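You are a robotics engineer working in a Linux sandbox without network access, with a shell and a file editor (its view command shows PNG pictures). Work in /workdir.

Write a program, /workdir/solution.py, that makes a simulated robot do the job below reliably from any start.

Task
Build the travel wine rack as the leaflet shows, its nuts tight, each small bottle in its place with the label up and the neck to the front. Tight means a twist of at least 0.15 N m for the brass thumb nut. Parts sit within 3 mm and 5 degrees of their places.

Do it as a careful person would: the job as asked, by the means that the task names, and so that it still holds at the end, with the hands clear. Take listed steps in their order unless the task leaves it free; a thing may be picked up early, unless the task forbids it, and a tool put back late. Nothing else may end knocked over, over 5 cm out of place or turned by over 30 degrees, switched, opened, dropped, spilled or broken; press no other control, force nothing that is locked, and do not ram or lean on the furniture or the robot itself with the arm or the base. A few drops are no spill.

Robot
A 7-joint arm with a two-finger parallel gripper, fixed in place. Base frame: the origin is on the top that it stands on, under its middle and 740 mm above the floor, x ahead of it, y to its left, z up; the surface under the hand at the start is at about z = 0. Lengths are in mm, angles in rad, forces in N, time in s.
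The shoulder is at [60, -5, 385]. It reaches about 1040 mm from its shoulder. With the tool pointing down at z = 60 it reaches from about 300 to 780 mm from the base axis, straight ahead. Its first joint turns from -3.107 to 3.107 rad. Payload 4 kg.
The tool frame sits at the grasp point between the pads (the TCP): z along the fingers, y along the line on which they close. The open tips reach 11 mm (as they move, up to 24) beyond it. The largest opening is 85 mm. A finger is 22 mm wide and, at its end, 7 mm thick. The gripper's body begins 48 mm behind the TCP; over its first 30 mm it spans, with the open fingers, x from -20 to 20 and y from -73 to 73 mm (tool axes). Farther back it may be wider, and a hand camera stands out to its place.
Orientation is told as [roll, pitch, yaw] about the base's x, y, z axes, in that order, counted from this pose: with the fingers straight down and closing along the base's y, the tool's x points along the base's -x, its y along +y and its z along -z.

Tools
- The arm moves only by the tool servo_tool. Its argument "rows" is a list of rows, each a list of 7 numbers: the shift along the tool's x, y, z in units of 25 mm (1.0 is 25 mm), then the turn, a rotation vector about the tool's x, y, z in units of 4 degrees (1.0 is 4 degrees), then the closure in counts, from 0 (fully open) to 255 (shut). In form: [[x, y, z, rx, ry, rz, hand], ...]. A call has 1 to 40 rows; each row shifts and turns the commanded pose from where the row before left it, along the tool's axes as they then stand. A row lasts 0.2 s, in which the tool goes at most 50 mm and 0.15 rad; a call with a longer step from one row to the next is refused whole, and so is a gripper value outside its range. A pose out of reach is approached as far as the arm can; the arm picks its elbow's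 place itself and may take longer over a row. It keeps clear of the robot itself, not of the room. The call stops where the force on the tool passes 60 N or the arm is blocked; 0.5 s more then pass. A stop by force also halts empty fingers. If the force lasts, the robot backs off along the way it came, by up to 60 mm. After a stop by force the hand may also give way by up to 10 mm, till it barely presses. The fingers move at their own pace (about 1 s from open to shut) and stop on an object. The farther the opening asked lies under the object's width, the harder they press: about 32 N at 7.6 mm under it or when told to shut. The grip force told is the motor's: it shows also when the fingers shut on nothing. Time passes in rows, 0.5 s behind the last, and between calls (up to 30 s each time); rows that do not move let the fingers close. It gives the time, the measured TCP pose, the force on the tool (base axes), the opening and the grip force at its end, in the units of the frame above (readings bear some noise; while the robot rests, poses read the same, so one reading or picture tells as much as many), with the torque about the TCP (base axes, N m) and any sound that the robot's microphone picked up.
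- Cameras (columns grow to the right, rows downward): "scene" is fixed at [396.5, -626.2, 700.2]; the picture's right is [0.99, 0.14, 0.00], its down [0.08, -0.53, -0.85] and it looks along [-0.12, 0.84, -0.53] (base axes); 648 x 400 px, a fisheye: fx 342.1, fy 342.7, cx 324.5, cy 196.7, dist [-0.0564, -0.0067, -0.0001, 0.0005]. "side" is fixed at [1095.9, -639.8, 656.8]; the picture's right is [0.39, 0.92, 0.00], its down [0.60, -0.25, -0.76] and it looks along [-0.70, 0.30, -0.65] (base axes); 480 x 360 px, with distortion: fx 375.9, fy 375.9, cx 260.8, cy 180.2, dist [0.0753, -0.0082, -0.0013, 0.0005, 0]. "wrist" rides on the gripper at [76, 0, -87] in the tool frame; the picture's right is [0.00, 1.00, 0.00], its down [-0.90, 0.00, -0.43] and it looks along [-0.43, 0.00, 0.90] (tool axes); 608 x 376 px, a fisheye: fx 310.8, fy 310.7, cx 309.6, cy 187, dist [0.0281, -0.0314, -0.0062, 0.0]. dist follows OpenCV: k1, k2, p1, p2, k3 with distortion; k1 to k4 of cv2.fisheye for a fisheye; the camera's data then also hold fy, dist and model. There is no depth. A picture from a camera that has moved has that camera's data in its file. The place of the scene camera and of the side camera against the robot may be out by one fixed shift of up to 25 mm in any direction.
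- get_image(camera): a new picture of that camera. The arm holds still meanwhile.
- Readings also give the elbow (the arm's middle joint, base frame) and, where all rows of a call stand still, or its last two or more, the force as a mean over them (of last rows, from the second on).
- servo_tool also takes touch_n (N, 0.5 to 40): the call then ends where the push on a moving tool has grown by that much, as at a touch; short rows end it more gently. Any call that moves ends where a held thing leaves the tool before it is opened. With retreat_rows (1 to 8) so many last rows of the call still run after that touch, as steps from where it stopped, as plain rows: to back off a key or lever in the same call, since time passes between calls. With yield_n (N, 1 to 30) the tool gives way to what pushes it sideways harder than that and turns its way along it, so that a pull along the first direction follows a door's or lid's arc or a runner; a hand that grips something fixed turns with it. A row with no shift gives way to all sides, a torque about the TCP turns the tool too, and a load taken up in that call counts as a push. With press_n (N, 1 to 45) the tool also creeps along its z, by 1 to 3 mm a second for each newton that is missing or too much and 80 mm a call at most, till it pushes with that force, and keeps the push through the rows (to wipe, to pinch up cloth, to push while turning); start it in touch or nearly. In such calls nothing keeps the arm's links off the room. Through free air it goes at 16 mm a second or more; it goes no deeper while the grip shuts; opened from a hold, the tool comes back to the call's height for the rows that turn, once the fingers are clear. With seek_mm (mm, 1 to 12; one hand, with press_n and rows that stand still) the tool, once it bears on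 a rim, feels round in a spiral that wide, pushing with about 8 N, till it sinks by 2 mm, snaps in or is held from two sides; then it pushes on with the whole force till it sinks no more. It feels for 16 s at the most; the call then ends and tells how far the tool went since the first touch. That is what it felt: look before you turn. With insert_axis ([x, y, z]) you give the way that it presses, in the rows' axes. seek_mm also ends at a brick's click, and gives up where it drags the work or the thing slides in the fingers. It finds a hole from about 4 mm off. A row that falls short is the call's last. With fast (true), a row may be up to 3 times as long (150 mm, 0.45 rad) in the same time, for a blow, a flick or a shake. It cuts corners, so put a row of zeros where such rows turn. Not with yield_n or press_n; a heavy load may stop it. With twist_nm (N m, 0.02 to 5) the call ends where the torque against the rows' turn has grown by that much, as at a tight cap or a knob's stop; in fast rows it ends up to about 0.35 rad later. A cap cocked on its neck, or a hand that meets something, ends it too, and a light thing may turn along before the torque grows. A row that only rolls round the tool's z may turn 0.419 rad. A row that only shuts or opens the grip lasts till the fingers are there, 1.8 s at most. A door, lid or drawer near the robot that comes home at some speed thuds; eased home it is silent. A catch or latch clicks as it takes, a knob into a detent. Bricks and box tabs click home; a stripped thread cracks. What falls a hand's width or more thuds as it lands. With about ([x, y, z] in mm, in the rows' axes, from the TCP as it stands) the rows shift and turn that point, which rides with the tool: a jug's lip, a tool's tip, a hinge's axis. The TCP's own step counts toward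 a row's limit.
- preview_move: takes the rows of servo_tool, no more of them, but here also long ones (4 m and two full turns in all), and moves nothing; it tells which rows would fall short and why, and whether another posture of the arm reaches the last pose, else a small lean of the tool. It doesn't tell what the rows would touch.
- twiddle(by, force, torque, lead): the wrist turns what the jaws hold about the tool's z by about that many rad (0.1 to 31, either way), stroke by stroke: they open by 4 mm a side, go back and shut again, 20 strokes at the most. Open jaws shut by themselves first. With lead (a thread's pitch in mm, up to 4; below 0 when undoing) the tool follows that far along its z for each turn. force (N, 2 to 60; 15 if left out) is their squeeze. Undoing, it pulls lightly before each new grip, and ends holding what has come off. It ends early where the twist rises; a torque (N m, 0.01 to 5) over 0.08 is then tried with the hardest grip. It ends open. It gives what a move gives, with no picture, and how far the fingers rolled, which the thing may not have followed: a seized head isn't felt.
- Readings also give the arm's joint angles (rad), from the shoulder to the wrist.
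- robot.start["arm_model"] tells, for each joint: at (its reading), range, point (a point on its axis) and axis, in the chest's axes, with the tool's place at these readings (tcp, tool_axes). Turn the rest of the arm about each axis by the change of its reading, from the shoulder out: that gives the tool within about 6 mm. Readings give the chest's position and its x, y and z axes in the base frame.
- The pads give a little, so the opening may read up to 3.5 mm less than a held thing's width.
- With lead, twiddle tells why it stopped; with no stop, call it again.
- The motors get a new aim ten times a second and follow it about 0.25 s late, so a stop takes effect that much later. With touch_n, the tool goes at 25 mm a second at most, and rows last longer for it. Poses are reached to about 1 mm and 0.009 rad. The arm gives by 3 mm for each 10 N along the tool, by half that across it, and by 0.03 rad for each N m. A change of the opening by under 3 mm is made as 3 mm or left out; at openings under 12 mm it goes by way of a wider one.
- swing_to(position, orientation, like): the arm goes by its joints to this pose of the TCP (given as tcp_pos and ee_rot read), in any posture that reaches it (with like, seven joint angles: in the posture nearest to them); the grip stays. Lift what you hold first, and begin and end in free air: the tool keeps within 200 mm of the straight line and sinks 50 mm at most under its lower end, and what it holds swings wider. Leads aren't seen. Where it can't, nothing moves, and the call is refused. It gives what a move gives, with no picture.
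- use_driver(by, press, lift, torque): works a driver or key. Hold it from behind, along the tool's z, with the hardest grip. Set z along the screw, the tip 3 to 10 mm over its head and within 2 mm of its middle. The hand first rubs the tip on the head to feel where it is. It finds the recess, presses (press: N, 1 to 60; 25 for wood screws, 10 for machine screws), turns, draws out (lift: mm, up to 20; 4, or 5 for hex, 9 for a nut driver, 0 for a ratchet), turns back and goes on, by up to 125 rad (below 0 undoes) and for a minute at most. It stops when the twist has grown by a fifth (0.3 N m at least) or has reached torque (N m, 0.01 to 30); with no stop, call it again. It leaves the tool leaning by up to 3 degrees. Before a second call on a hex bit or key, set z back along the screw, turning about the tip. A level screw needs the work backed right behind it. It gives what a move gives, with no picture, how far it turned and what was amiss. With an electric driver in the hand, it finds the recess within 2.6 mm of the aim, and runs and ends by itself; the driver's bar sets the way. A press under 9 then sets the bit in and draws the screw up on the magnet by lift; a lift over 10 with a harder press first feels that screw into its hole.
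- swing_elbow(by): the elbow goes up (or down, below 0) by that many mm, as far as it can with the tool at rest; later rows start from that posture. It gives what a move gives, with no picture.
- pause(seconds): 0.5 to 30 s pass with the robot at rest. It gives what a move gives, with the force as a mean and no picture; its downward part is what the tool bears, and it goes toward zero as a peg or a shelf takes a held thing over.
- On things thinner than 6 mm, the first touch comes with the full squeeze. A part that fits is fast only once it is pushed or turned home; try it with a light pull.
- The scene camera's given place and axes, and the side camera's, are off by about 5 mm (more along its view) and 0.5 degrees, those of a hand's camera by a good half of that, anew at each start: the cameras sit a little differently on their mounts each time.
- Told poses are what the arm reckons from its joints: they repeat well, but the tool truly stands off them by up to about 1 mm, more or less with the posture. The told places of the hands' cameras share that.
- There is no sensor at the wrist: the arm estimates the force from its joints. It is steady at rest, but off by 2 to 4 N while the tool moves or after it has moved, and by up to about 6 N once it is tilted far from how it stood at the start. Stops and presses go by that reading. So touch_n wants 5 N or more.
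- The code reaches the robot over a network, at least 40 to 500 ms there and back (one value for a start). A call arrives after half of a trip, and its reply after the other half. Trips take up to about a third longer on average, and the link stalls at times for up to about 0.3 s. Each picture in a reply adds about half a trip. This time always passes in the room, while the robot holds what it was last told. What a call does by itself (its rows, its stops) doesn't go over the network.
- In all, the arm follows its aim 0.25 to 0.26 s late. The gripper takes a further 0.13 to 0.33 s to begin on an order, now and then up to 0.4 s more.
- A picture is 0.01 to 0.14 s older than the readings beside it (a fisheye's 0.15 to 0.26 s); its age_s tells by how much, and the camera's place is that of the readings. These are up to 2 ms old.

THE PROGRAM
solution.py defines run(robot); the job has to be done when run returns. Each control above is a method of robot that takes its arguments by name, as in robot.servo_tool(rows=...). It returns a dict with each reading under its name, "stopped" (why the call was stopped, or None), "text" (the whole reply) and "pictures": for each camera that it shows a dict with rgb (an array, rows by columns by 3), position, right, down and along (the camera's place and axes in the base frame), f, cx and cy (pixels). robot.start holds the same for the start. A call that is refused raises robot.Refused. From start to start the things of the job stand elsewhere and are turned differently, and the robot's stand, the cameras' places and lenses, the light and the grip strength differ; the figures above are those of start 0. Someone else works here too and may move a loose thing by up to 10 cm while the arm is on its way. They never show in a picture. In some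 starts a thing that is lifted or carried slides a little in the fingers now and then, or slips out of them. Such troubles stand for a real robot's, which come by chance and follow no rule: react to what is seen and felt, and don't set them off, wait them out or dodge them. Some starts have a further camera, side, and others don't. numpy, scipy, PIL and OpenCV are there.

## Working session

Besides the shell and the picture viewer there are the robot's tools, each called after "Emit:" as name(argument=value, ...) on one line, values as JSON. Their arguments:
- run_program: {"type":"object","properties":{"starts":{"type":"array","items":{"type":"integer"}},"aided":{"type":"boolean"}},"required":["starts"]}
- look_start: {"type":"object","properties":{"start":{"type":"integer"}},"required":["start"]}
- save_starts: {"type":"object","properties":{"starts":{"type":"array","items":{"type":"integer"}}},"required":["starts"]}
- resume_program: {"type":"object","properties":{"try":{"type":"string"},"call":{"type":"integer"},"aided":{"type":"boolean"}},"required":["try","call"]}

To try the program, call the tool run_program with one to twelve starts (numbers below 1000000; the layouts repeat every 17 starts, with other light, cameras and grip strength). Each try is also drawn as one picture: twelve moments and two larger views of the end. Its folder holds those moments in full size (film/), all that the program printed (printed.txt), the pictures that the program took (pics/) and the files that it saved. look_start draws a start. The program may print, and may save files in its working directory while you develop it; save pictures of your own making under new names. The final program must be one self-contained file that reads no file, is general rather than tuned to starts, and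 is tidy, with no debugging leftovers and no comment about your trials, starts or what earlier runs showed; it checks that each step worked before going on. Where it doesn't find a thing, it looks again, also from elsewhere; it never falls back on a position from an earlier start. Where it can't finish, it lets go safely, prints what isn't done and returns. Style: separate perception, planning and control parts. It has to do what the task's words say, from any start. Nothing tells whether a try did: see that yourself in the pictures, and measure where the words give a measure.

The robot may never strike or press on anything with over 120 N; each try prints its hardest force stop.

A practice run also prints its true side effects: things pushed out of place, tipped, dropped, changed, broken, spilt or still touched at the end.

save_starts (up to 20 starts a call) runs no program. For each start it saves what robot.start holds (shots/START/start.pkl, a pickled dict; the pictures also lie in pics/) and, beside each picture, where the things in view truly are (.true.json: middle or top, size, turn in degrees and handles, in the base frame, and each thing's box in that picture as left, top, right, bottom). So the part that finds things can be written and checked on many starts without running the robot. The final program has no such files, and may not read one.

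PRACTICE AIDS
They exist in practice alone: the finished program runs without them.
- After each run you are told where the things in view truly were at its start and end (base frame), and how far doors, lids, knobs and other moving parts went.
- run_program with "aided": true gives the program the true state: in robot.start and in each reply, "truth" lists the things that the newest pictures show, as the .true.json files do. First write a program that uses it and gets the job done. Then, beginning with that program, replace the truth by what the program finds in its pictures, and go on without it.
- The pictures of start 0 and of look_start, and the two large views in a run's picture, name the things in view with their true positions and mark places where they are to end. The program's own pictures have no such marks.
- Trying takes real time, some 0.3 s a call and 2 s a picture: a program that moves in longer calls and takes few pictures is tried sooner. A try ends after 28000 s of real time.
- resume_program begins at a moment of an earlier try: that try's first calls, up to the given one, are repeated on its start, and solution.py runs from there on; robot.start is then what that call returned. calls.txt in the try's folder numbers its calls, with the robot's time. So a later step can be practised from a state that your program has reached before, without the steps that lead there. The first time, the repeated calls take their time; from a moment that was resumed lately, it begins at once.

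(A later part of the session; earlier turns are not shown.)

```bash
cd /workdir && cat src/d_fit.py src/f_find.py src/g_scene.py
```

```text
# =============================================================================
# Perception: fitting an outline to pictures
# =============================================================================
PROFILE_STEP = 0.5


class Probes:
    """Edge strength across a part's predicted outline in one picture."""

    def __init__(self, view, edges, pose, reach, in_the_way=()):
        self.offsets = np.arange(-reach, reach + 0.01, PROFILE_STEP)
        across = np.arange(-reach - 0.5, reach + 0.51, PROFILE_STEP)
        parts = []
        every = pose(np.vstack([edge.points for edge in edges]))
        hidden = sum((other.hides(view.camera.p, every) for other in in_the_way), np.zeros(len(every))) > 0
        for edge, unseen in zip(edges, np.split(hidden, np.cumsum([len(edge.points) for edge in edges]))):
            world = pose(edge.points)
            pixels = view.project(world)
            along = np.gradient(pixels, axis=0)
            length = np.maximum(np.linalg.norm(along, axis=1), 1e-6)
            normal = along[:, ::-1] * [1, -1] / length[:, None]
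            seen = ~unseen & view.inside(view.free, pixels + 2 * normal) & view.inside(view.free, pixels - 2 * normal)
            if seen.sum() < 3:
                continue
            profile = view.sample(view.channels, pixels[:, None] + across[:, None] * normal[:, None])
            slope = ndimage.uniform_filter1d(profile[:, 2:] - profile[:, :-2], 3, axis=0, mode="nearest")
            outward = np.sign(((view.project(world + 0.1 * edge.out @ pose.R.T) - pixels) * normal).sum(1))
            weight = edge.weight * np.minimum(length / 2, 1)
            columns = (edge.points, pixels, normal, outward, weight, np.linalg.norm(slope, axis=2),
                       np.full(len(pixels), edge.tag))
            parts.append([column[seen] for column in columns])
        self.count = sum(len(part[0]) for part in parts)
        if not self.count:
            return
        (self.points, self.pixels, self.normal, self.outward, self.weight, self.strength,
         self.tags) = (np.concatenate(column) for column in zip(*parts))
        sizes = np.array([1e-2] * 3 + [1e-4] * 3)
        self.slopes = np.column_stack([
            ((view.project(pose.nudged(step)(self.points)) - self.pixels) * self.normal).sum(1) / size
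            for step, size in zip(np.diag(sizes), sizes)] + [self.outward])
        seen = view.camera.inverse @ pose
        shifts = self.slopes[:, :3] @ seen.R.T
        turns = self.slopes[:, 3:6] @ seen.R.T + np.cross(seen.p, shifts)
        self.slopes = np.hstack([self.slopes, -shifts, -turns])

    def support(self, steps):
        """How well the picture bears out the outline after each of these steps."""
        index = np.round((steps @ self.slopes[:, :6].T - self.offsets[0]) / PROFILE_STEP).astype(int)
        level = self.strength / (self.strength + 8.0)
        level = np.pad(level - level.mean(1, keepdims=True), ((0, 0), (1, 1)))
        return level[np.arange(self.count), np.clip(index + 1, 0, level.shape[1] - 1)] @ self.weight

    def peaks(self, spread):
        """The offset and the strength of the likeliest edge on each probe."""
        s = self.strength
        is_peak = (s[:, 1:-1] >= s[:, :-2]) & (s[:, 1:-1] > s[:, 2:])
        merit = is_peak * s[:, 1:-1] * np.exp(-0.5 * (self.offsets[1:-1] / spread) ** 2)
        best, rows = merit.argmax(1) + 1, np.arange(self.count)
        a, b, c = s[rows, best - 1], s[rows, best], s[rows, best + 1]
        fine = np.clip(0.5 * (a - c) / np.minimum(a - 2 * b + c, -1e-6), -0.5, 0.5)
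        return self.offsets[best] + PROFILE_STEP * fine, b * (merit.max(1) > 0)


class Fit:
    """A pose, the share of the outline that was found there, and in how many views."""

    def __init__(self, pose, quality=0.0, views=0, doubt=np.full(6, np.inf), shares=None):
        self.pose, self.quality, self.views, self.doubt, self.shares = pose, quality, views, doubt, shares or {}


def fit_outline(shape, views, pose, slack, search=None, in_the_way=(), mount_slack=np.zeros(6)):
    """Fits a part's pose to the edges in some pictures.

    shape(eye) gives its outline, `slack` how far each of its six coordinates is
    trusted, and `search` how far to try each of them first.  The outline may look
    a little too wide or too narrow all round.  With `mount_slack`, the camera's
    mount is fitted too, and the views take the new one.
    """
    def probe(at, reach):
        found = [Probes(view, shape(at.inverse(view.camera.p)), at, reach, in_the_way) for view in views]
        return [probes for probes in found if probes.count]

    if search is not None:
        pose = search_outline(probe, pose, np.asarray(search, float))
    prior, prior_mount, bloom = pose, views[0].mount, 0.0
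    firmness = 1 / np.maximum(np.hstack([slack, 0.5, mount_slack]), 1e-6) ** 2
    for spread in (9.0, 7.0, 5.0, 3.0) * bool(np.any(mount_slack)) + (2.0, 1.5, 1.2, 1.0, 1.0):
        probes = probe(pose, max(4.0, 2 * spread))
        if not probes:
            return Fit(pose)
        offset, strength = np.concatenate([p.peaks(spread + 0.5) for p in probes], axis=1)
        slopes = np.concatenate([p.slopes for p in probes])
        weight = np.concatenate([p.weight for p in probes])
        home = np.hstack([pose.step_to(prior), 0, views[0].mount.step_to(prior_mount)])
        step = bloom * np.eye(13)[6]
        for _ in range(4):
            miss = offset - slopes @ step
            trust = weight * strength ** 2 / (strength ** 2 + 36) / (1 + (2 * miss / spread) ** 2) ** 2
            normal = (slopes.T * trust) @ slopes + np.diag(firmness)
            step = np.linalg.solve(normal, (slopes.T * trust) @ offset + firmness * home)
        pose, bloom = pose.nudged(step), step[6]
        if np.any(mount_slack):
            for view in views:
                view.remount(view.mount.nudged(step[7:]))
    found = (np.abs(miss) < 0.9) & (strength > 3)
    tags = np.concatenate([p.tags for p in probes])
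    shares = {tag: found[tags == tag].mean() for tag in set(tags)}
    return Fit(pose, found @ weight / max(weight.sum(), 15), len(probes), np.sqrt(np.diag(np.linalg.inv(normal)))[:6], shares)


def search_outline(probe, pose, search):
    """The best of a grid of poses round a guess, coarsely and then finely."""
    for _ in range(2):
        probes = probe(pose, 1.0)
        if not probes:
            break
        rates = np.percentile(np.abs(np.concatenate([p.slopes[:, :6] for p in probes])), 90, axis=0)
        spans = search * rates
        grain = max(1.0, (np.prod(2 * spans[spans > 0.5] + 1) / 4000) ** (1 / max(1, (spans > 0.5).sum())))
        counts = np.round(spans / grain).astype(int)
        axes = [np.linspace(-s, s, 2 * n + 1) if n else [0.0] for s, n in zip(search, counts)]
        steps = np.stack(np.meshgrid(*axes), -1).reshape(-1, 6)
        support = 0
        for p in probe(pose, np.ceil(min(45, np.linalg.norm(spans) + 3))):
            p.strength = ndimage.maximum_filter1d(p.strength, 2 * int(grain - 0.01) + 1, axis=1)
            support = support + p.support(steps)
        pose = pose.nudged(steps[np.argmax(support)])
        search = np.minimum(search, (grain + 1.5) / np.maximum(rates, 1e-6))
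    return pose


# =============================================================================
# Perception: finding parts
# =============================================================================
# A colour's tint is (log red/green, log green/blue).
TINTS = {"red": (0.65, -0.10), "blue": (-0.26, -0.45), "green": (-0.48, 0.24),
         "yellow": (0.05, 0.40), "purple": (0.30, -0.50), "brass": (0.11, 0.38), "walnut": (0.21, 0.10)}


def likeness(view, colour):
    """How much each pixel has of a colour, from 0 to about 1."""
    red, green, blue = np.moveaxis(np.log(view.rgb + np.float32(12)), 2, 0)
    tint, light = red - green + 1j * (green - blue), (red + green + blue) / 3
    if colour == "walnut":
        return 0.5 * (5.3 - np.maximum(light, 4.7)) - np.abs(tint - complex(*TINTS[colour])).astype(np.float32)
    if colour == "white":
        return np.clip((light - 4.9) / 0.5 - np.abs(tint) / 0.2, 0, 1)
    tint = tint / complex(*TINTS[colour])
    return np.clip(1.6 * (tint.real - 1.5 * np.abs(tint.imag)), 0, 1).astype(np.float32)


class Ground:
    """A square grid on the bench, on which several pictures are laid together."""

    def __init__(self, views, centre, half, grain):
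        self.views, self.grain, self.rim = views, grain, int(170 / grain)
        steps = grain * np.arange(-int(half / grain) - self.rim, int(half / grain) + self.rim + 1)
        self.xy = np.dstack(np.meshgrid(centre[0] + steps, centre[1] + steps))
        self.size = len(steps) - 2 * self.rim
        self.layout = lru_cache(None)(self._layout)

    def _layout(self, view, z):
        points = np.dstack([self.xy, np.full(self.xy.shape[:2], z)])
        pixels, sight = view.project(points), view.camera.p - points
        seen = ndimage.minimum_filter(view.inside(view.free, pixels), 3)
        return pixels, seen * np.maximum(sight[..., 2] / np.linalg.norm(sight, axis=2) - 0.35, 0) ** 2

    def mean(self, z, layer):
        """The mean of layer(view, pixels) over the pictures that see a cell of this level."""
        total, weights = 0.0, 1e-6
        for view in self.views:
            pixels, weight = self.layout(view, z)
            total, weights = total + layer(view, pixels) * weight, weights + weight
        return total / weights

    def colour(self, z, colour, blur):
        field = self.mean(z, lambda view, pixels: view.sample(likeness(view, colour), pixels))
        return ndimage.gaussian_filter(field.astype(np.float32), blur / self.grain)

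    def edges(self, z):
        """Edges on this level as complex numbers, with twice the angle of their normal."""
        def oriented(view, pixels):
            flat = cv2.GaussianBlur(view.sample(view.channels, pixels), (0, 0), 0.7)
            slope = (np.gradient(flat, axis=1) + 1j * np.gradient(flat, axis=0)) ** 2
            return slope.sum(2) / (np.abs(slope).sum(2) + 6.0 ** 2)
        field = self.mean(z, oriented).astype(np.complex64)
        return ndimage.gaussian_filter(field, 0.8) - ndimage.gaussian_filter(field, 5.0)

    def at(self, field, yaw, xs, ys):
        """For a part turned like this on each cell, the field at some of its points."""
        cells = np.round(Pose.flat(0, 0, 0, yaw)(box(xs, ys, (0,))) / self.grain).astype(int) + self.rim
        stack = np.stack([field[row:row + self.size, col:col + self.size] for col, row, _ in cells])
        return stack.reshape(len(xs), len(ys), self.size, self.size)

    def best(self, score, yaws, count):
        """The poses at which score(yaw) peaks, the best first."""
        top, turn_at = np.full((self.size,) * 2, -np.inf), np.zeros((self.size,) * 2)
        for yaw in yaws:
            value = score(yaw)
            turn_at[value > top] = yaw
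            top = np.maximum(top, value)
        cells = np.argwhere((top >= ndimage.maximum_filter(top, int(24 / self.grain) | 1)) & (top > 0.05))
        cells = sorted(map(tuple, cells), key=lambda cell: -top[cell])[:count]
        return [(top[cell], Pose.flat(*self.xy[self.rim + cell[0], self.rim + cell[1]], 0, turn_at[cell])) for cell in cells]

    def slabs(self, count):
        field, (x, y) = self.edges(SLAB[2]), SLAB[:2] / 2

        def score(yaw):
            long = self.at(field, yaw, np.linspace(10 - x, x - 10, 9), (-y, y)).mean((0, 1))
            short = self.at(field, yaw, (-x, x), np.linspace(10 - y, y - 10, 5)).mean((0, 1))
            return ((short - long) * np.exp(-2j * yaw)).real / 2
        return self.best(score, np.arange(0, np.pi, 0.03), count)

    def rails(self, count):
        field = self.colour(TRAY_Z + 17, "walnut", 2)

        def score(yaw):
            bar = self.at(field, yaw, np.linspace(-124, 124, 9), (-26, -19, -4, 4, 19, 26))
            middle = bar[:, 2:4].min(1)
            sides = middle - np.maximum(bar[:, :2].min(1), bar[:, 4:].min(1))
            ends = middle[[0, -1]] - self.at(field, yaw, (-142, 142), (0,))[:, 0]
            return np.tanh(np.vstack([sides, ends]) / 0.15).mean(0)
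        return self.best(score, np.arange(0, np.pi, 0.035), count)

    def bottles(self, colour, count):
        field = self.colour(TRAY_Z + BOTTLE_R + 10, colour, 3)

        def score(yaw):
            cap = self.at(field, yaw, (62, 88), (0,)).mean((0, 1))
            label = self.at(field, yaw, (-58, -28, 3), (-15, 15)).mean((0, 1))
            glass = self.at(field, yaw, (-76, 20, 32), (-12, 12)).mean((0, 1))
            return (cap + label + 2 * np.minimum(cap, label)) / 4 - glass
        return self.best(score, np.arange(0, 2 * np.pi, 0.07), count)

    def brass(self, heights, count):
        field = sum(self.colour(TRAY_Z + z, "brass", 3) for z in heights) / len(heights)
        ring = np.mean([self.at(field, yaw, (-20, 20), (0,)).mean((0, 1)) for yaw in np.arange(4) * np.pi / 4], 0)
        return self.best(lambda yaw: self.at(field, yaw, (0,), (0,))[0, 0] - ring, [0.0], count)


def strip_evidence(view, base):
    """How plainly the long side that faces this view shows both ends of the strip."""
    side = np.sign(base.inverse(view.camera.p)[1])
    xs = np.outer((-1, 1), STRIP_HALF + np.array([-9, -7, -5, -3, 3, 5, 7, 9])).ravel()
    pixels = view.project(base(box(xs, (side * SLAB[1] / 2,), np.arange(0, SLAB[2]))))
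    if not view.inside(view.free, pixels).all():
        return np.nan
    face = view.sample(np.log(view.rgb + np.float32(12)), pixels).reshape(2, 2, 4, -1).mean(2)
    steps = face[:, 0] - face[:, 1]
    return np.sqrt(max(np.mean(steps[0] * steps[1]), 0.0))


# =============================================================================
# Perception: what is where
# =============================================================================
LYING_SLACK = np.array([4.0, 4.0, 0.7, 1e-4, 1e-4, 0.03])
ROUND_SLACK = np.array([4.0, 4.0, 0.7, 1e-4, 1e-4, 0.0])
BASE_SLACK = np.array([3.0, 3.0, 0.5, 1e-3, 1e-3, 0.02])
MOUNT_SLACK = np.array([4.0, 4.0, 6.0, 0.008, 0.008, 0.008])
HOLD_SLACK = {RAILS: [2.0, 0.6, 1.0, 0.003, 0.02, 0.006], BOTTLES: [2.0, 0.5, 1.0, 0.0, 0.02, 0.006],
              SPACERS: [0.0, 0.5, 2.0, 0.004, 0.01, 0.0], NUTS: [0.0, 0.5, 2.0, 0.0, 0.0, 0.0]}
SURE = {BASE: 0.75, RAILS: 0.8, BOTTLES: 0.62, SPACERS: 0.72, NUTS: 0.72}
KIT = [(BOTTLES, colour) for colour in LOWER_ROW + UPPER_ROW] + 4 * [(RAILS, None), (SPACERS, None), (NUTS, None)]


class Scene:
    """What the robot believes to be on the bench and in its hand."""

    def __init__(self):
        self.base, self.parts, self.beds = None, [], []
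        self.held, self.hold = None, None

    def others(self, *but):
        return [part for part in self.parts + [self.base] if part is not None and part not in but]

    def loose(self, kind):
        return [part for part in self.parts if part.kind is kind and not part.fitted]

    def missing(self):
        wanted = list(KIT)
        for part in self.parts:
            wanted.remove((part.kind, part.colour))
        return wanted

    def fit(self, part, views, slack, search=None):
        if self.held:
            self.held.pose = views[-1].tool @ self.hold
        return fit_outline(part.kind.outline, views, part.pose, slack, search, self.others(part))

    def move_base(self, pose):
        shift = pose @ self.base.pose.inverse
        for part in self.parts:
            if part.fitted:
                part.pose = shift @ part.pose
        self.base.pose = pose

    def calibrate(self, views, pose):
        """Fits the base and the camera's mount together to views from all sides."""
        fit = fit_outline(base_edges, views, pose, [8, 8, 0.3, 0.001, 0.001, 0.05], mount_slack=MOUNT_SLACK)
        if fit.quality > SURE[BASE]:
            self.base = Part(BASE, fit.pose)
        return fit.quality > SURE[BASE]

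    def find_base(self, views, centre):
        mount = views[0].mount
        for _, pose in Ground(views, centre, 600, 4.0).slabs(3):
            if self.calibrate(views, pose):
                return True
            for view in views:
                view.remount(mount)
        return False

    def find_base_again(self, views):
        before = self.base.pose
        for _, pose in Ground(views, before.p, 200, 2.5).slabs(3):
            self.move_base(Pose.flat(*pose.p, before.yaw + wrap(pose.yaw - before.yaw, np.pi)))
            fit = self.fit(self.base, views, BASE_SLACK, [5, 5, 0, 0, 0, 0.03])
            if fit.quality > SURE[BASE] - 0.1:
                self.move_base(fit.pose)
                return True
        self.move_base(before)
        return False

    def find_parts(self, views, centre, half, kinds=(BOTTLES, RAILS, SPACERS, NUTS)):
        """Adds those of the missing parts that these views show round a place."""
        ground = Ground(views, centre, half, max(2.0, half / 160))
        for kind, colour in dict.fromkeys(self.missing()):
            if kind not in kinds:
                continue
            if kind is BOTTLES:
                guesses = ground.bottles(colour, 2)
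            else:
                guesses = ground.rails(8) if kind is RAILS else ground.brass((11,) if kind is NUTS else (11, 42), 14)
            fits = [self._try_guess(kind, pose, views) for score, pose in guesses if score > 0.4]
            for fit in sorted(fits, key=lambda fit: -fit.quality):
                part = Part(kind, fit.pose, colour, views)
                if fit.quality > SURE[kind] and (kind, colour) in self.missing() and not self._crowded(part):
                    self.parts.append(part)

    def _crowded(self, part):
        return any(part.overlaps(other) for other in self.others(self.held))

    def _try_guess(self, kind, pose, views):
        part = Part(kind, pose.shifted((TRAY_Z - 1.5 + kind.rest) * UP))
        if self._crowded(part):
            return Fit(pose)
        search = [6, 6, 0, 0, 0, 0] if kind in ROUND else [10, 6, 0, 0, 0, 0.08 if kind is BOTTLES else 0.04]
        fit = self.fit(part, views, [6, 6, 3, 1e-4, 1e-4, 0 if kind in ROUND else 0.06], search)
        fit.pose.p[2] = kind.rest + (TRAY_Z if fit.pose.p[2] - kind.rest > TRAY_Z / 2 else 0.0)
        return fit if fit.views > 1 or kind not in ROUND else Fit(pose)


def clutter(part):
    """Gives a function that rates a tool pose by the edges, such as a tray's rim,
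    that lie where its fingertips would come down beside a round part."""
    tips = box(np.arange(-12, 13, 3), np.outer((-1, 1), part.kind.width / 2 + np.arange(6, 19, 2)).ravel(), (0,))
    yaws = np.arange(12) * np.pi / 12
    found = [[1e-4] for _ in yaws]
    for view in part.views if part.kind is NUTS else ():
        slope = np.hypot(*np.gradient(np.log(view.channels[..., 0] + 12)))
        for yaw, values in zip(yaws, found):
            points = Pose.flat(*(part.pose.p + 4 * UP), yaw)(tips)
            pixels = view.project(points)
            values.extend(view.sample(slope, pixels)[view.inside(view.free, pixels) & ~part.hides(view.camera.p, points)])
    levels = np.array([np.sqrt(np.mean(np.square(values))) for values in found])
    return lambda tool: 0.5 * np.interp(lean_and_yaw(tool)[1], yaws, levels / levels.min() - 1, period=np.pi)
```

```bash
cd /workdir && cat src/m_plan.py src/n_grasp.py src/p_arm.py
```

```text
# =============================================================================
# Planning: poses of the hand, reach and paths
# =============================================================================
SHOULDER = np.array([60.0, 0.0, 385.0])
WRIST_BACK = 309.5
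ARM_LONGEST, ARM_SHORTEST = 722.0, 253.0
CAMERA_AT = np.array([76.0, 0.0, -87.0])


def hand(point, yaw, pitch=0.0, roll=0.0):
    """The tool pointing down, then tipped.  Its camera looks along the yaw."""
    return Pose(point, Rotation.from_euler("yxz", [pitch, roll, yaw]).as_matrix() @ TOOL_DOWN)


def azimuth(point):
    return np.arctan2(point[1] - SHOULDER[1], point[0] - SHOULDER[0])


def lean_and_yaw(tool):
    """Splits a tool's orientation into a yaw and the lean that follows it."""
    axis = np.cross(UP, -tool.R[:, 2])
    size = np.linalg.norm(axis)
    lean = axis * np.arcsin(min(size, 1.0)) / max(size, 1e-9)
    return lean, Pose(R=turn(-lean) @ tool.R @ TOOL_DOWN).yaw


def wrist_roll(tool):
    """About what the last joint reads at this pose, with the elbow upright."""
    return wrap(lean_and_yaw(tool)[1] - azimuth(tool([0, 0, -WRIST_BACK])) - np.pi)


def stretch(tool):
    return np.linalg.norm(tool([0, 0, -WRIST_BACK]) - SHOULDER)


def elbow_swerve(elbow, tool):
    """How far the elbow stands beside the upright plane through shoulder and wrist."""
    bearing = azimuth(tool([0, 0, -WRIST_BACK]))
    return abs((elbow - SHOULDER) @ [-np.sin(bearing), np.cos(bearing), 0])


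def path(start, goal, roll_now, step):
    """Poses from start to goal, swung round the arm's column and never through
    the end stop of the last joint."""
    (lean0, yaw0), (lean1, yaw1) = lean_and_yaw(start), lean_and_yaw(goal)
    sweep = wrap(azimuth(goal.p) - azimuth(start.p))
    spin = wrap(yaw1 - yaw0)
    if abs(spin) > 0.3:
        spin += 2 * np.pi * np.round((wrist_roll(goal) - roll_now + sweep - spin) / (2 * np.pi))
    ends = [pose.p - SHOULDER for pose in (start, goal)]
    radii = [np.hypot(end[0], end[1]) for end in ends]
    length = np.linalg.norm([radii[1] - radii[0], sweep * max(radii), ends[1][2] - ends[0][2]])
    count = int(max(length / step, np.hypot(spin, np.linalg.norm(lean1 - lean0)) / 0.135)) + 1
    poses = []
    for share in np.arange(1, count + 1) / count:
        point = start.p + share * (goal.p - start.p)
        if abs(sweep) > 0.25:
            bearing = azimuth(start.p) + share * sweep
            point[:2] = SHOULDER[:2] + np.interp(share, (0, 1), radii) * np.array([np.cos(bearing), np.sin(bearing)])
        poses.append(Pose(point, turn(lean0 + share * (lean1 - lean0)) @ turn([0, 0, yaw0 + share * spin]) @ TOOL_DOWN))
    return poses



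# =============================================================================
# Planning: grasps and places
# =============================================================================
CRUISE_Z = 245.0
TIP_GAP = 2.5
ROLL_LIMIT = 2.8
LEAST_CLEARANCE = 1.5
STROKE_STEP, LEAST_STROKE, MOST_STROKE = 0.14, 14, 20


class Grasp:
    """A pose of the tool in a part's frame, and the opening to come and go with."""

    def __init__(self, tool, opening, lean=0.0):
        self.tool, self.opening, self.lean = tool, opening, abs(lean)


def tipped(point, height, pitch, roll=0.0):
    """The hand this far over a point, then tipped about it, facing either way."""
    pivot = Pose(point, Rotation.from_euler("yx", [pitch, roll]).as_matrix())
    return [pivot @ hand(height * UP, yaw) for yaw in (0, np.pi)]


@lru_cache(None)
def grasps(kind):
    """The ways to hold a kind of part, upright ones first."""
    tip = tip_reach(kind.width)
    found = []
    if kind is RAILS:
        for along, pitch in product((0, -34, 34), np.radians(range(-36, 37, 3))):
            point = [along, 0, TIP_GAP + 11 * abs(np.sin(pitch))]
            found += [Grasp(tool, 26, abs(pitch) + abs(along) / 200) for tool in tipped(point, tip, pitch)]
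    elif kind is BOTTLES:
        for pitch, roll in product(np.radians(range(-24, 25, 6)), np.radians(range(-30, 31, 3))):
            most = (BOTTLE_R - TIP_GAP - 35 * abs(np.sin(roll)) - 11 * abs(np.sin(pitch))) / np.cos(roll)
            for depth in {min(most, 15), min(most, 8)}:
                found += [Grasp(tool, 55, np.hypot(0.6 * pitch, roll) + (15 - depth) / 50)
                          for tool in tipped([BOTTLE_BALANCE, 0, 0], tip - depth, pitch, roll) if depth > 3.5]
    else:
        for pitch in np.radians(range(-24, 25, 4)):
            low = SPACER_H - tip + 7 if kind is SPACERS else TIP_GAP + 11 * abs(np.sin(pitch))
            tool = tipped([0, 0, low + 5], tip - (12 if kind is SPACERS else 5), pitch)[0]
            found.append(Grasp(tool, round(kind.width + 10), pitch))
    camera_high = [grasp for grasp in found if grasp.tool.R[2, 0] > -0.3]
    return sorted(camera_high, key=lambda grasp: grasp.lean)


def alike(kind, pose):
    """The poses in which a part would look just as it does in this one."""
    count = {RAILS: 2, BOTTLES: 1}.get(kind, 24)
    return [pose @ Pose.flat(0, 0, 0, 2 * np.pi * i / count) for i in range(count)]


def reachable(tool):
    return ARM_SHORTEST < stretch(tool) < ARM_LONGEST and abs(wrist_roll(tool)) < ROLL_LIMIT


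def within_reach(tool):
    """This pose, moved towards or away from the column till the arm gets there."""
    bearing = azimuth(tool.p)
    inward = -2 * np.array([np.cos(bearing), np.sin(bearing), 0])
    for _ in range(200):
        if ARM_SHORTEST <= stretch(tool) <= ARM_LONGEST:
            break
        tool = tool.shifted(inward if stretch(tool) > ARM_LONGEST else -inward)
    return tool


def backed(tool, by):
    return tool.nudged([0, 0, -by, 0, 0, 0])


def aloft(tool, height):
    return within_reach(Pose([tool.p[0], tool.p[1], height], tool.R))


class Obstacles:
    """The surfaces of some parts, as far as a hand at one of these places could meet them."""

    def __init__(self, parts, places):
        points = np.vstack([part.pose(part.kind.skin) for part in parts])
        owners = np.repeat(np.arange(len(parts)), [len(part.kind.skin) for part in parts])
        near = np.any([np.linalg.norm((points - place.p)[:, :2], axis=1) < 100 + 1.3 * (points[:, 2] - place.p[2])
                       for place in places], 0)
        self.points, self.owners, self.count = points[near], owners[near], len(parts)

    def gaps(self, tool, opening):
        """How near the hand comes to each part, up to 10 mm."""
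        local = tool.inverse(self.points)
        close = (local[:, 2] < -68) | ((np.abs(local[:, 0]) < 30) & (local[:, 2] < 35))
        gaps = np.full(self.count, 10.0)
        np.minimum.at(gaps, self.owners[close], np.min([solid.distance(local[close]) for solid in hand_solids(opening)], 0))
        return gaps


def easiest(poses, grasp, obstacles, dislike=lambda tool: 0.0):
    """Of these poses of a part, the one where this grasp is least awkward."""
    best, least = None, np.inf
    for pose in sorted(poses, key=lambda pose: abs(wrist_roll(pose @ grasp.tool))):
        tool = pose @ grasp.tool
        cost = dislike(tool) + 0.02 * (wrist_roll(tool) / ROLL_LIMIT) ** 4
        if cost < least and reachable(tool):
            clearance = obstacles.gaps(tool, grasp.opening).min()
            cost += 0.004 * (10 - clearance) if clearance > LEAST_CLEARANCE else np.inf
            if cost < least:
                best, least = pose, cost
    return best, least


def plan_stroke(point):
    """The most upright grasp that can turn a nut at this point, and the yaws of one clockwise stroke."""
    for grasp in grasps(NUTS):
        groups = groupby(np.arange(4 * np.pi, 0, -STROKE_STEP), lambda yaw: reachable(Pose.flat(*point, yaw) @ grasp.tool))
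        yaws = max((list(group) for usable, group in groups if usable), key=len, default=[])
        if len(yaws) >= LEAST_STROKE:
            return grasp, yaws[max(0, len(yaws) - MOST_STROKE) // 2:][:MOST_STROKE]
    raise Trouble("a nut is out of reach")


class Move:
    """A part, the way round that it is to be thought of, a grasp and a goal."""

    def __init__(self, part, start, grasp, goal, cost):
        self.part, self.start, self.grasp, self.goal, self.cost = part, start, grasp, goal, cost


def plan_move(part, goals, others, dislike=lambda tool: 0.0):
    """The least awkward way to take a part and to leave it at one of the goals."""
    starts = alike(part.kind, part.pose) if part.kind in ROUND else [part.pose]
    ends = [pose for goal in goals for pose in alike(part.kind, goal)]
    here, there = Obstacles(others, [part.pose]), Obstacles(others, goals)
    best, least = None, np.inf
    for grasp in grasps(part.kind):
        if grasp.lean > least:
            break
        if not any(reachable(start @ grasp.tool) for start in starts):
            continue
        start, taking = easiest(starts, grasp, here, dislike)
        if grasp.lean + taking < least:
            end, leaving = easiest(ends, grasp, there)
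            if grasp.lean + taking + leaving < least:
                least = grasp.lean + taking + leaving
                best = Move(part, start, grasp, end, least)
    return best


def plan_bottles(scene, goals):
    """The first move of the cheapest way to bring bottles to their goals, given by
    colour.  On the way, any loose bottle may be parked in an empty bed."""
    bottles = scene.loose(BOTTLES)
    still = scene.others(*bottles)
    beds = scene.beds + [bed @ Pose.flat(-6, 0, 0, np.pi) for bed in scene.beds]
    slots = [bottle.pose for bottle in bottles] + beds + list(goals.values())
    ghosts = [Part(BOTTLES, slot) for slot in slots]
    bits = 1 << np.arange(len(slots))
    parking = [i for i in range(len(bottles), len(bottles) + len(beds)) if not any(map(ghosts[i].overlaps, still))]
    homes = [slots.index(goals[bottle.colour]) if bottle.colour in goals else None for bottle in bottles]
    sharing = [bits @ [ghost.overlaps(other) for other in ghosts] for ghost in ghosts]
    leans = np.array([grasp.lean for grasp in grasps(BOTTLES)])

    @lru_cache(None)
    def ways(slot):
        """For each grasp at a slot: whether it can be used, and the slots that it needs empty."""
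        obstacles = Obstacles(ghosts + still, [slots[slot]])
        usable, needs = np.zeros(len(leans), bool), np.zeros(len(leans), int)
        for i, grasp in enumerate(grasps(BOTTLES)):
            tool = slots[slot] @ grasp.tool
            if reachable(tool):
                tight = obstacles.gaps(tool, grasp.opening) <= LEAST_CLEARANCE
                usable[i], needs[i] = not tight[len(slots):].any(), bits @ tight[:len(slots)] & ~sharing[slot]
        return usable, needs

    def pending(state):
        return sum(home not in (None, slot) for slot, home in zip(state, homes))

    queue, seen = [(0.0, 0.0, tuple(range(len(bottles))), ())], set()
    while queue and len(seen) < 5000:
        _, cost, state, first = heappop(queue)
        if not pending(state):
            return plan_move(bottles[first[0]], [slots[first[1]]], scene.others(bottles[first[0]]))
        if state in seen:
            continue
        seen.add(state)
        for i, (slot, home) in enumerate(zip(state, homes)):
            taken = bits[list(state)].sum() - bits[slot]
            for to in [] if slot == home else parking + [home] * (home is not None):
                if not sharing[to] & (taken | bits[slot]):
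                    (here, needs_here), (there, needs_there) = ways(slot), ways(to)
                    total = cost + 1 + leans[here & there & ((needs_here | needs_there) & taken == 0)].min(initial=np.inf)
                    if total < np.inf:
                        after = state[:i] + (to,) + state[i + 1:]
                        heappush(queue, (total + pending(after), total, after, first or (i, to)))
    return None


def rail_places(z):
    return {"back": Pose.flat(0, ROD_Y, z), "front": Pose.flat(0, -ROD_Y, z)}


def rod_places(z):
    return {number: Pose(foot + z * UP) for number, foot in enumerate(ROD_FEET)}


def bottle_places(row, rail_z):
    return {colour: Pose.flat(CRADLE_PITCH * (i - 1), BOTTLE_Y, rail_z + BOTTLE_OVER_RAIL, -np.pi / 2)
            for i, colour in enumerate(row)}


def round_of_looks(place, height, rolls=(-2.35, -0.8, 0.8, 2.35)):
    """Upright poses over a place that differ by a roll of the last joint."""
    over = within_reach(hand([place[0], place[1], height], 0)).p
    return [hand(over, azimuth(over) + np.pi + roll) for roll in rolls]


def viewpoint(eye, target):
    """An upright pose with the camera at the eye, looking at the target as nearly as it can."""
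    wanted = np.arctan2(target[1] - eye[1], target[0] - eye[0])
    for swerve in sorted(np.arange(-1.2, 1.3, 0.1), key=abs):
        tool = hand([0, 0, 0], wanted + swerve)
        tool = within_reach(tool.shifted(eye - tool(CAMERA_AT)))
        if abs(wrist_roll(tool)) < ROLL_LIMIT:
            break
    return tool


def clusters(parts, radius=200.0):
    """The middles of the groups in which these parts lie."""
    points, middles = np.array([part.pose.p for part in parts]).reshape(-1, 3), []
    while len(points):
        near = np.linalg.norm(points - points[0], axis=1) < radius
        near |= np.linalg.norm(points - points[near].mean(0), axis=1) < radius
        middles.append(points[near].mean(0))
        points = points[~near]
    return middles

# =============================================================================
# Control: the arm
# =============================================================================
OPEN, SHUT = 85.0, 0.0


class Arm:
    """Moves the hand, and keeps track of the pose that the robot was last told."""

    def __init__(self, robot):
        self.robot = robot
        self.closure = 0
        self.dither = np.random.default_rng(0)
        self._note(robot.start)
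        self.aim = self.tool
        self.mount = self.tool.inverse @ told_camera(robot.start["pictures"]["wrist"])

    def _note(self, reply):
        self.reply = reply
        self.tool = Pose(reply["tcp_pos"], Rotation.from_euler("xyz", reply["ee_rot"]).as_matrix() @ TOOL_DOWN)
        self.opening = reply["gripper_width"]
        self.force = np.array(reply["contact_force"], float)
        self.torque = np.array(reply["wrist_torque"], float)
        self.joints = reply["joint angles"]
        return reply

    def call(self, tool, **arguments):
        """Uses a tool that leaves the hand wherever it sees fit."""
        reply = self._note(getattr(self.robot, tool)(**arguments))
        self.aim = self.tool
        return reply

    def seek(self):
        """Presses lightly downwards and feels round for a hole."""
        rows = [[0, 0, 0, 0, 0, 0, self.closure]] * 5
        self.call("servo_tool", rows=rows, press_n=8, seek_mm=4, insert_axis=(-UP @ self.aim.R).tolist())

    def _rows(self, poses):
        rows = []
        for pose in poses:
            step = self.aim.step_to(pose)
            rows.append([*(step[:3] / 25).tolist(), *(step[3:] / np.radians(4)).tolist(), self.closure])
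            self.aim = pose
        return rows

    def follow(self, poses, **how):
        """Runs through the poses, one a row; tells why it stopped, if it did."""
        rows = self._rows(poses)
        for first in range(0, len(rows), 40):
            stopped = self._note(self.robot.servo_tool(rows=rows[first:first + 40], **how))["stopped"]
            if stopped:
                self.aim = self.tool
                return stopped
        return None

    def error(self):
        """Where the tool is against its aim, in the base's axes."""
        return np.append(self.tool.p - self.aim.p, Rotation.from_matrix(self.tool.R @ self.aim.R.T).as_rotvec())

    def _adopt(self, error):
        self.aim = Pose(self.aim.p + error[:3], turn(error[3:]) @ self.aim.R)

    def move(self, goal, step=45.0, rest=0, **how):
        return self.follow(path(self.aim, goal, self.joints[6], step) + [goal] * rest, **how)

    def travel(self, *goals, rest=0):
        """A long move, with at most one long roll in it.  Rolling swings the elbow
        out, so the move is made in legs, and the elbow is righted between them."""
        poses = [pose for start, goal in zip((self.aim,) + goals, goals) for pose in path(start, goal, self.joints[6], 45.0)]
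        while poses:
            if elbow_swerve(self.reply["elbow"], self.tool) > 60:
                self.call("swing_elbow", by=300)
            leg = list(takewhile(lambda pose: abs(wrap(wrist_roll(pose) - wrist_roll(poses[0]))) < 1.9, poses))
            poses = poses[len(leg):]
            stopped = self.follow(leg + leg[-1:] * (0 if poses else rest))
            if stopped:
                return stopped
        return None

    def land(self, goal, within=0.25, yaw_within=0.0015, tries=14):
        """Comes to rest on a pose more finely than the motors' least step, by
        leaving it along the axes that are still out and coming back."""
        limits = np.array([within, within, 1.0, 0.005, 0.005, yaw_within])
        least = np.array([0.55, 0.55, 1.0, 0.005, 0.005, 0.005])
        self.move(goal, rest=4)
        for attempt in range(tries):
            error = self.error()
            out = np.abs(error) > limits * (1 + max(0, attempt - 6) / 8)
            if not out.any():
                break
            self._adopt(error * np.where(np.abs(error) > least, 0.7, 0.2) * out)
            away = out * self.dither.uniform(2, 4, 6) * self.dither.choice([-1, 1], 6)
            detour = Pose(goal.p + [away[0], away[1], abs(away[2])], turn(0.007 * away[3:]) @ goal.R)
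            self.follow([detour] * 2 + [goal] * 5)
        return attempt

    def set_opening(self, width):
        self.closure = 255 if width <= 0 else int(np.clip(round((85.3 - width) / 0.335), 0, 255))

    def grip(self, width):
        self.set_opening(width)
        self.follow([self.aim])

    def look(self):
        picture = self.robot.get_image(camera="wrist")["pictures"]["wrist"]
        return View(picture, self.tool, self.opening, self.mount)
```

```bash
cd /workdir && cat src/q_survey.py src/r_handle.py src/s_job.py
```

```text
# =============================================================================
# Control: moving about and looking round
# =============================================================================
HIGH_Z, NEAR_Z, CLOSE_Z = 330.0, 255.0, 182.0
AHEAD = np.array([450.0, 0.0, 0.0])


def unhindered(stopped):
    if stopped:
        raise Mishap(stopped)


class Surveyor:
    """Takes the hand about in free air and fills the scene from what it sees."""

    def __init__(self, arm, scene):
        self.arm, self.scene = arm, scene

    def go(self, goal, **how):
        unhindered(self.arm.move(goal, **how))

    def cruise(self, goal):
        """Goes up, across, and down to a pose, and rests there."""
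        height = max(CRUISE_Z, goal.p[2], self.arm.aim.p[2])
        unhindered(self.arm.travel(aloft(self.arm.aim, height), aloft(goal, height)))
        unhindered(self.arm.travel(goal, rest=6))

    def look_from(self, goal):
        self.go(goal, rest=6)
        return self.arm.look()

    def look_round(self, place, height, rolls=(-2.35, -0.8, 0.8, 2.35)):
        poses = round_of_looks(place, height, rolls)[::-1 if wrist_roll(self.arm.aim) > 0 else 1]
        self.cruise(poses[0])
        views = [self.arm.look()]
        for pose in poses[1:]:
            unhindered(self.arm.travel(pose, rest=6))
            views.append(self.arm.look())
        return views

    def find_base(self):
        """Finds the base, learns on it how the camera sits, and finds its front."""
        arm, scene = self.arm, self.scene
        here = arm.tool.p
        for place in (here, (here + AHEAD) / 2, AHEAD, AHEAD + [0, -np.sign(here[1]) * 250, 0]):
            views = self.look_round(place, max(here[2], HIGH_Z))
            if scene.find_base(views, place):
                break
        else:
            raise Trouble("the base was not found")
        arm.mount = views[0].mount
        for _ in range(3):
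            overview = self.look_round(scene.base.pose.p, HIGH_Z)
            if not scene.find_base(overview, scene.base.pose.p):
                continue
            views = self.look_round(scene.base.pose.p, CLOSE_Z, (-2.4, -1.2, 0.0, 1.2, 2.4))
            for x in (-90, 90):
                unhindered(arm.travel(*round_of_looks(scene.base.pose([x, 0, 0]), CLOSE_Z, (x / 60,)), rest=6))
                views.append(arm.look())
            if scene.calibrate(views, scene.base.pose) and scene.calibrate(views, scene.base.pose):
                arm.mount = views[0].mount
                for view in overview:
                    view.remount(arm.mount)
                self.find_front()
                return overview
        raise Trouble("the base was not seen clearly")

    def find_front(self):
        scene = self.scene
        for x, y in ((0, 178), (50, 190), (-50, 165)):
            evidence = []
            for side in (-1, 1):
                self.cruise(viewpoint(scene.base.pose([x, side * y, 300]), scene.base.pose([x, 0, 0])))
                view = self.arm.look()
                self.sight_base(view)
                evidence.append(np.nan_to_num(strip_evidence(view, scene.base.pose)))
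            if max(evidence) > max(0.13, 2 * min(evidence)):
                scene.base.pose = scene.base.pose @ Pose.flat(0, 0, 0, np.pi * np.argmax(evidence))
                return
        raise Trouble("the brass strip was not found")

    def sight_base(self, view):
        """Refits the base to a view; if it is not there, looks round for it."""
        scene = self.scene
        fit = scene.fit(scene.base, [view], BASE_SLACK, [4, 4, 0, 0, 0, 0.015])
        if fit.quality > IN_SIGHT:
            scene.move_base(fit.pose)
            return True
        for height in (HIGH_Z, NEAR_Z):
            if scene.find_base_again(self.look_round(scene.base.pose.p, height)):
                return False
        raise Trouble("the base was lost from sight")

    def find_kit(self, overview):
        scene = self.scene
        scene.find_parts(overview, scene.base.pose.p, 540, (BOTTLES, RAILS))
        places, scene.parts = clusters(scene.parts), []
        self.search(places)
        scene.beds = [bottle.pose for bottle in scene.loose(BOTTLES)]

    def review(self, places):
        """Forgets the loose parts round these places, and finds them anew."""
        scene = self.scene
        stale = [part for part in scene.parts
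                 if not part.fitted and any(np.linalg.norm((part.pose.p - place)[:2]) < 170 for place in places)]
        scene.parts = [part for part in scene.parts if part not in stale]
        self.search(places + clusters(stale))

    def search(self, places):
        """Looks round at these places, and then elsewhere, till no part is missing."""
        scene = self.scene
        for place in places:
            if scene.missing():
                scene.find_parts(self.look_round(place, NEAR_Z), place, 240)
        known = sorted(scene.others(), key=lambda part: np.linalg.norm(part.pose.p - places[0]) if places else 0)
        for place in clusters(known, 110):
            if scene.missing():
                scene.find_parts(self.look_round(place, HIGH_Z - 30, (-2.7, -1.6, -0.5, 0.5, 1.6, 2.7)), place, 320)


# =============================================================================
# Control: taking, threading, laying down and screwing
# =============================================================================
IN_SIGHT = 0.5
TIGHT, SPARE_TURNS = 0.15, 1.5
RAIL_TRIES = [(0, 0, 0), (0, 0, 0), (0, 0.7, 0), (0, -0.7, 0), (0, 0, 0.006), (0, 0, -0.006), (1.5, 0, 0), (-1.5, 0, 0),
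              (0, 1.4, 0), (0, -1.4, 0)]
ROUND_TRIES = [(0, 0, 0), (0, 0, 0), (2.5, 0, 0), (-2.5, 0, 0)]


class Handler(Surveyor):
    """Moves one part at a time, watching and feeling how it goes."""

    def __init__(self, arm, scene):
        super().__init__(arm, scene)
        self.move = self.seen_hold = None

    def holding(self):
        return self.scene.held is not None and abs(self.arm.opening - self.scene.held.kind.width) < 3.6

    def feel(self, goal, step, touch_n):
        """Moves gently; tells whether something was touched."""
        stopped = self.arm.move(goal, step=step, touch_n=touch_n)
        if stopped and "force" not in stopped:
            raise Mishap(stopped)
        return bool(stopped)

    def sight(self, part, view, within):
        """Refits a loose part to a view; if it is not there, forgets it."""
        yaw = 0 if part.kind in ROUND else 0.004 * within
        fit = self.scene.fit(part, [view], ROUND_SLACK if part.kind in ROUND else LYING_SLACK, [within, within, 0, 0, 0, yaw])
        if fit.quality < IN_SIGHT:
            self.scene.parts.remove(part)
            raise Mishap(f"the {part} is not where it was")
        part.pose = fit.pose

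    def reach(self, part, grasp):
        """Brings the open fingers down on either side of a part."""
        arm = self.arm
        self.sight(part, arm.look(), 7)
        self.sight(part, self.look_from(backed(part.pose @ grasp.tool, 45)), 3)
        if self.feel(part.pose @ grasp.tool, 5, 7):
            raise Mishap(f"the fingers met something beside the {part}")
        for _ in range(3):
            arm.land(part.pose @ grasp.tool, 0.3, 0.003, 5)
            self.sight(part, arm.look(), 2)
            if np.abs(arm.tool.step_to(part.pose @ grasp.tool)[:2]).max() < 1.3:
                break

    def take(self, move):
        arm, scene, part, grasp = self.arm, self.scene, move.part, move.grasp
        self.move, part.pose = move, move.start
        arm.set_opening(grasp.opening)
        self.cruise(within_reach(backed(part.pose @ grasp.tool, 130)))
        self.reach(part, grasp)
        move.start, scene.held, scene.hold = part.pose, part, arm.tool.inverse @ part.pose
        arm.grip(SHUT)
        if not self.holding():
            raise Mishap(f"the fingers did not close on the {part}")
        self.seen_hold = None
        self.sight_hold(self.look_from(arm.aim.shifted(40 * UP)))

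    def sight_hold(self, view):
        """Refits the held part in the hand; gives how it has shifted."""
        scene, part = self.scene, self.scene.held
        fit = scene.fit(part, [view], HOLD_SLACK[part.kind], [3 * (part.kind not in ROUND), 1, 4, 0, 0, 0])
        if not self.holding() or fit.quality < IN_SIGHT:
            raise Mishap(f"the {part} has slipped")
        seen, before = view.tool.inverse @ fit.pose, scene.hold
        if part.kind not in ROUND:
            scene.hold = seen
        elif self.seen_hold is None:
            self.seen_hold = seen
        elif np.linalg.norm(seen.p - self.seen_hold.p) > 1.5:
            scene.hold, self.seen_hold = seen @ self.seen_hold.inverse @ before, seen
        return before.step_to(scene.hold)

    def carrying(self, place, z):
        """The tool pose that has the held part at this height over a place on the rack."""
        return self.scene.base.pose @ Pose([place.p[0], place.p[1], z], place.R) @ self.scene.hold.inverse

    def held_z(self):
        return self.arm.tool(self.scene.hold.p)[2]

    def hover(self, place, z):
        """Brings the held part over a place on the rack, and looks at both."""
        for _ in range(3):
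            if np.linalg.norm((self.carrying(place, z).p - self.arm.aim.p)[:2]) > 10:
                self.cruise(self.carrying(place, z))
            else:
                self.go(self.carrying(place, z), step=12, rest=6)
            view = self.arm.look()
            self.sight_hold(view)
            if self.sight_base(view):
                return
        raise Mishap("the base is not seen clearly from over it")

    def find_rods(self, place):
        """Gets the held part's holes over the rods' tips; gives the place where it did."""
        arm, scene, kind = self.arm, self.scene, self.scene.held.kind
        enough = 1.8 if kind is NUTS else 5.0
        for x, y, yaw in RAIL_TRIES if kind is RAILS else ROUND_TRIES:
            self.hover(place, ROD_TOP + 28)
            aim = place @ Pose.flat(x, y, 0, yaw)
            self.go(self.carrying(aim, ROD_TOP + 12))
            if not self.feel(self.carrying(aim, ROD_TOP + 4), 4, 7):
                arm.land(self.carrying(aim, ROD_TOP + 4), tries=6)
                self.feel(self.carrying(aim, ROD_TOP - 8), 3, 6)
            depth = ROD_TOP - self.held_z()
            if kind is RAILS and depth > 4:
                depth -= ROD_X * abs(self.sight_hold(self.look_from(arm.aim))[4])
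            if kind in ROUND and -4 < depth < enough:
                arm.seek()
                aim = Pose(scene.base.pose.inverse(arm.tool(scene.hold.p)), place.R)
                depth = ROD_TOP - self.held_z()
            if depth > enough and np.linalg.norm((aim.p - place.p)[:2]) < 5:
                return aim
        raise Mishap(f"the {kind.name} does not go onto the rods")

    def thread(self, place):
        """Slides the held rail or spacer down the rods to its place."""
        aim = self.find_rods(place)
        if not self.feel(self.carrying(aim, place.p[2] + 5), 5, 14):
            self.feel(self.carrying(aim, place.p[2] - 4), 2, 6)
        if self.held_z() > place.p[2] + 12:
            self.go(self.carrying(aim, ROD_TOP + 28), step=8)
            raise Mishap(f"the {self.scene.held} sticks on the rods")
        self.let_go(self.scene.base.pose @ place, True)

    def lay_down(self, goal, fitted):
        """Sets the held part down from just above its goal."""
        def tool(over):
            return goal.shifted(over * UP) @ self.scene.hold.inverse
        if not self.feel(tool(4), 5, 9):
            self.arm.land(tool(4), 0.3, 0.003, 5)
            self.feel(tool(-4), 1, 5)
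        if self.held_z() > goal.p[2] + 6:
            raise Mishap(f"the {self.scene.held} met something on its way down")
        self.let_go(goal, fitted)

    def cradle(self, place):
        self.hover(place, max(place.p[2] + 60, ROD_TOP + BOTTLE_R + 10))
        self.lay_down(self.scene.base.pose @ place, True)

    def park(self, goal):
        self.cruise(goal.shifted(60 * UP) @ self.scene.hold.inverse)
        self.sight_hold(self.arm.look())
        self.lay_down(goal, False)

    def let_go(self, pose, fitted):
        part = self.scene.held
        self.arm.grip(self.move.grasp.opening)
        part.pose, part.fitted, self.scene.held = pose, fitted, None
        self.go(backed(self.arm.aim, 30), step=10)

    def perch(self, place):
        """Leaves the held nut on the tip of its rod."""
        self.find_rods(place)
        self.let_go(self.scene.base.pose @ Pose([*place.p[:2], self.held_z()], place.R), True)

    def stroke(self, nut, grasp, yaws):
        """Turns a nut on with the hardest grip and goes back open.  Gives the twist
        that the fingers bore at the end, from how the torque fell as they let go."""
        arm = self.arm
        heights = np.maximum(nut.pose.p[2] - THREAD_PITCH * (yaws[0] - np.array(yaws)) / (2 * np.pi), NUT_Z)
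        arm.grip(SHUT)
        if abs(arm.opening - NUTS.width) > 3.6:
            raise Mishap("the fingers did not close on the nut")
        poses = [Pose.flat(*nut.pose.p[:2], z, yaw) @ grasp.tool for z, yaw in zip(heights, yaws)]
        unhindered(arm.follow(poses[1:] + poses[-1:]))
        wound = arm.torque[2]
        arm.grip(grasp.opening)
        twist = wound - arm.torque[2]
        nut.pose = Pose.flat(*nut.pose.p[:2], heights[-1], yaws[0])
        unhindered(arm.follow([Pose.flat(*nut.pose.p, yaw) @ grasp.tool for yaw in yaws[-2::-1]]))
        return twist

    def tighten(self, nut):
        """Runs a nut down its rod, and turns on till the fingers slip on it."""
        arm, scene = self.arm, self.scene
        grasp, yaws = plan_stroke(nut.pose.p)
        nut.pose = Pose.flat(*nut.pose.p, yaws[0])
        self.move = Move(nut, nut.pose, grasp, nut.pose, 0)
        arm.set_opening(grasp.opening)
        self.cruise(within_reach(backed(Pose.flat(*nut.pose.p, np.mean(yaws)) @ grasp.tool, 85)))
        self.reach(nut, grasp)
        for _ in range(3):
            angle = 2 * np.pi * (max(nut.pose.p[2] - NUT_Z, 0) / THREAD_PITCH + SPARE_TURNS)
            twists = [self.stroke(nut, grasp, yaws) for _ in range(int(angle / (yaws[0] - yaws[-1])) + 1)]
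            fit = scene.fit(nut, [self.look_from(arm.aim)], [0, 0.5, 3, 0, 0, 0], [0, 1, 5, 0, 0, 0])
            if fit.quality > IN_SIGHT:
                nut.pose.p[2] = fit.pose.p[2]
            if nut.pose.p[2] < NUT_Z + 1.5 and max(twists[-3:]) > TIGHT:
                break
        else:
            if nut.pose.p[2] > NUT_Z + 1.5:
                raise Mishap("a nut does not run down its rod")
            print("A nut is down and turned with the hardest grip, but its twist was too small to feel.")
        nut.slack = False
        self.go(backed(arm.aim, 30), step=10)

    def free(self):
        """Empties the hand and backs it off, whatever it was doing."""
        arm, scene = self.arm, self.scene
        if self.holding():
            self.park(self.move.start)
            return
        if scene.held:
            scene.parts.remove(scene.held)
            scene.held = None
        if self.move and arm.aim.p[2] < CRUISE_Z:
            arm.grip(self.move.grasp.opening)
            self.go(within_reach(backed(arm.aim, 40)), step=10)


# =============================================================================
# The job
# =============================================================================
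TRIES = 6


class Builder:
    """Follows the leaflet, step by step."""

    def __init__(self, robot):
        self.arm, self.scene = Arm(robot), Scene()
        self.hands = Handler(self.arm, self.scene)
        self.steps = [("two lower rails", RAILS, rail_places(LOWER_Z)),
                      ("the lower bottles", BOTTLES, bottle_places(LOWER_ROW, LOWER_Z)),
                      ("four spacers", SPACERS, rod_places(SPACER_Z)),
                      ("two upper rails", RAILS, rail_places(UPPER_Z)),
                      ("four nuts", NUTS, rod_places(NUT_Z)),
                      ("the upper bottles", BOTTLES, bottle_places(UPPER_ROW, UPPER_Z))]

    def survey(self):
        self.hands.find_kit(self.hands.find_base())

    def build(self):
        while self.steps:
            _, kind, places = self.steps[0]
            mishaps, shaken = 0, False
            while shaken or self.open_places(places):
                try:
                    if shaken:
                        self.recover()
                    else:
                        self.advance(kind, self.open_places(places))
                    shaken = False
                except Mishap as mishap:
                    print("mishap:", mishap)
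                    mishaps, shaken = mishaps + 1, True
                    if mishaps > TRIES:
                        raise
            self.steps.pop(0)
        self.hands.look_round(self.scene.base.pose.p, HIGH_Z - 30)

    def open_places(self, places):
        fitted = [part.pose.p for part in self.scene.parts if part.fitted and not part.slack]
        return {name: place for name, place in places.items()
                if all(np.linalg.norm(self.scene.base.pose(place.p) - point) > 10 for point in fitted)}

    def plan(self, kind, places):
        scene = self.scene
        goals = {name: scene.base.pose @ place for name, place in places.items()}
        if kind is BOTTLES:
            return plan_bottles(scene, goals)
        goal = next(iter(goals.values()))
        moves = [plan_move(part, [goal], scene.others(part), clutter(part)) for part in scene.loose(kind)]
        return min(filter(None, moves), key=lambda move: move.cost, default=None)

    def advance(self, kind, places):
        """Makes one move towards filling these places."""
        for part in self.scene.parts:
            if part.fitted and part.slack:
                return self.hands.tighten(part)
        move = self.plan(kind, places)
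        if move is None:
            raise Trouble(f"no {kind.name} can be brought to its place")
        place = self.scene.base.pose.inverse @ move.goal
        self.hands.take(move)
        if kind is NUTS:
            self.hands.perch(place)
        elif kind is not BOTTLES:
            self.hands.thread(place)
        elif place.p[2] > SPACER_Z:
            self.hands.cradle(place)
        else:
            self.hands.park(move.goal)

    def recover(self):
        """Frees the hand, and looks again where things may have changed."""
        scene, hands = self.scene, self.hands
        places = [hands.move.start.p]
        if scene.held and not hands.holding():
            places.insert(0, self.arm.tool.p)
        hands.free()
        hands.review(places)


def run(robot):
    builder = Builder(robot)
    try:
        builder.survey()
        builder.build()
    except (Trouble, robot.Refused) as trouble:
        print(f"Stopped: {trouble}. Not done: {', '.join(step[0] for step in builder.steps)}.")
```

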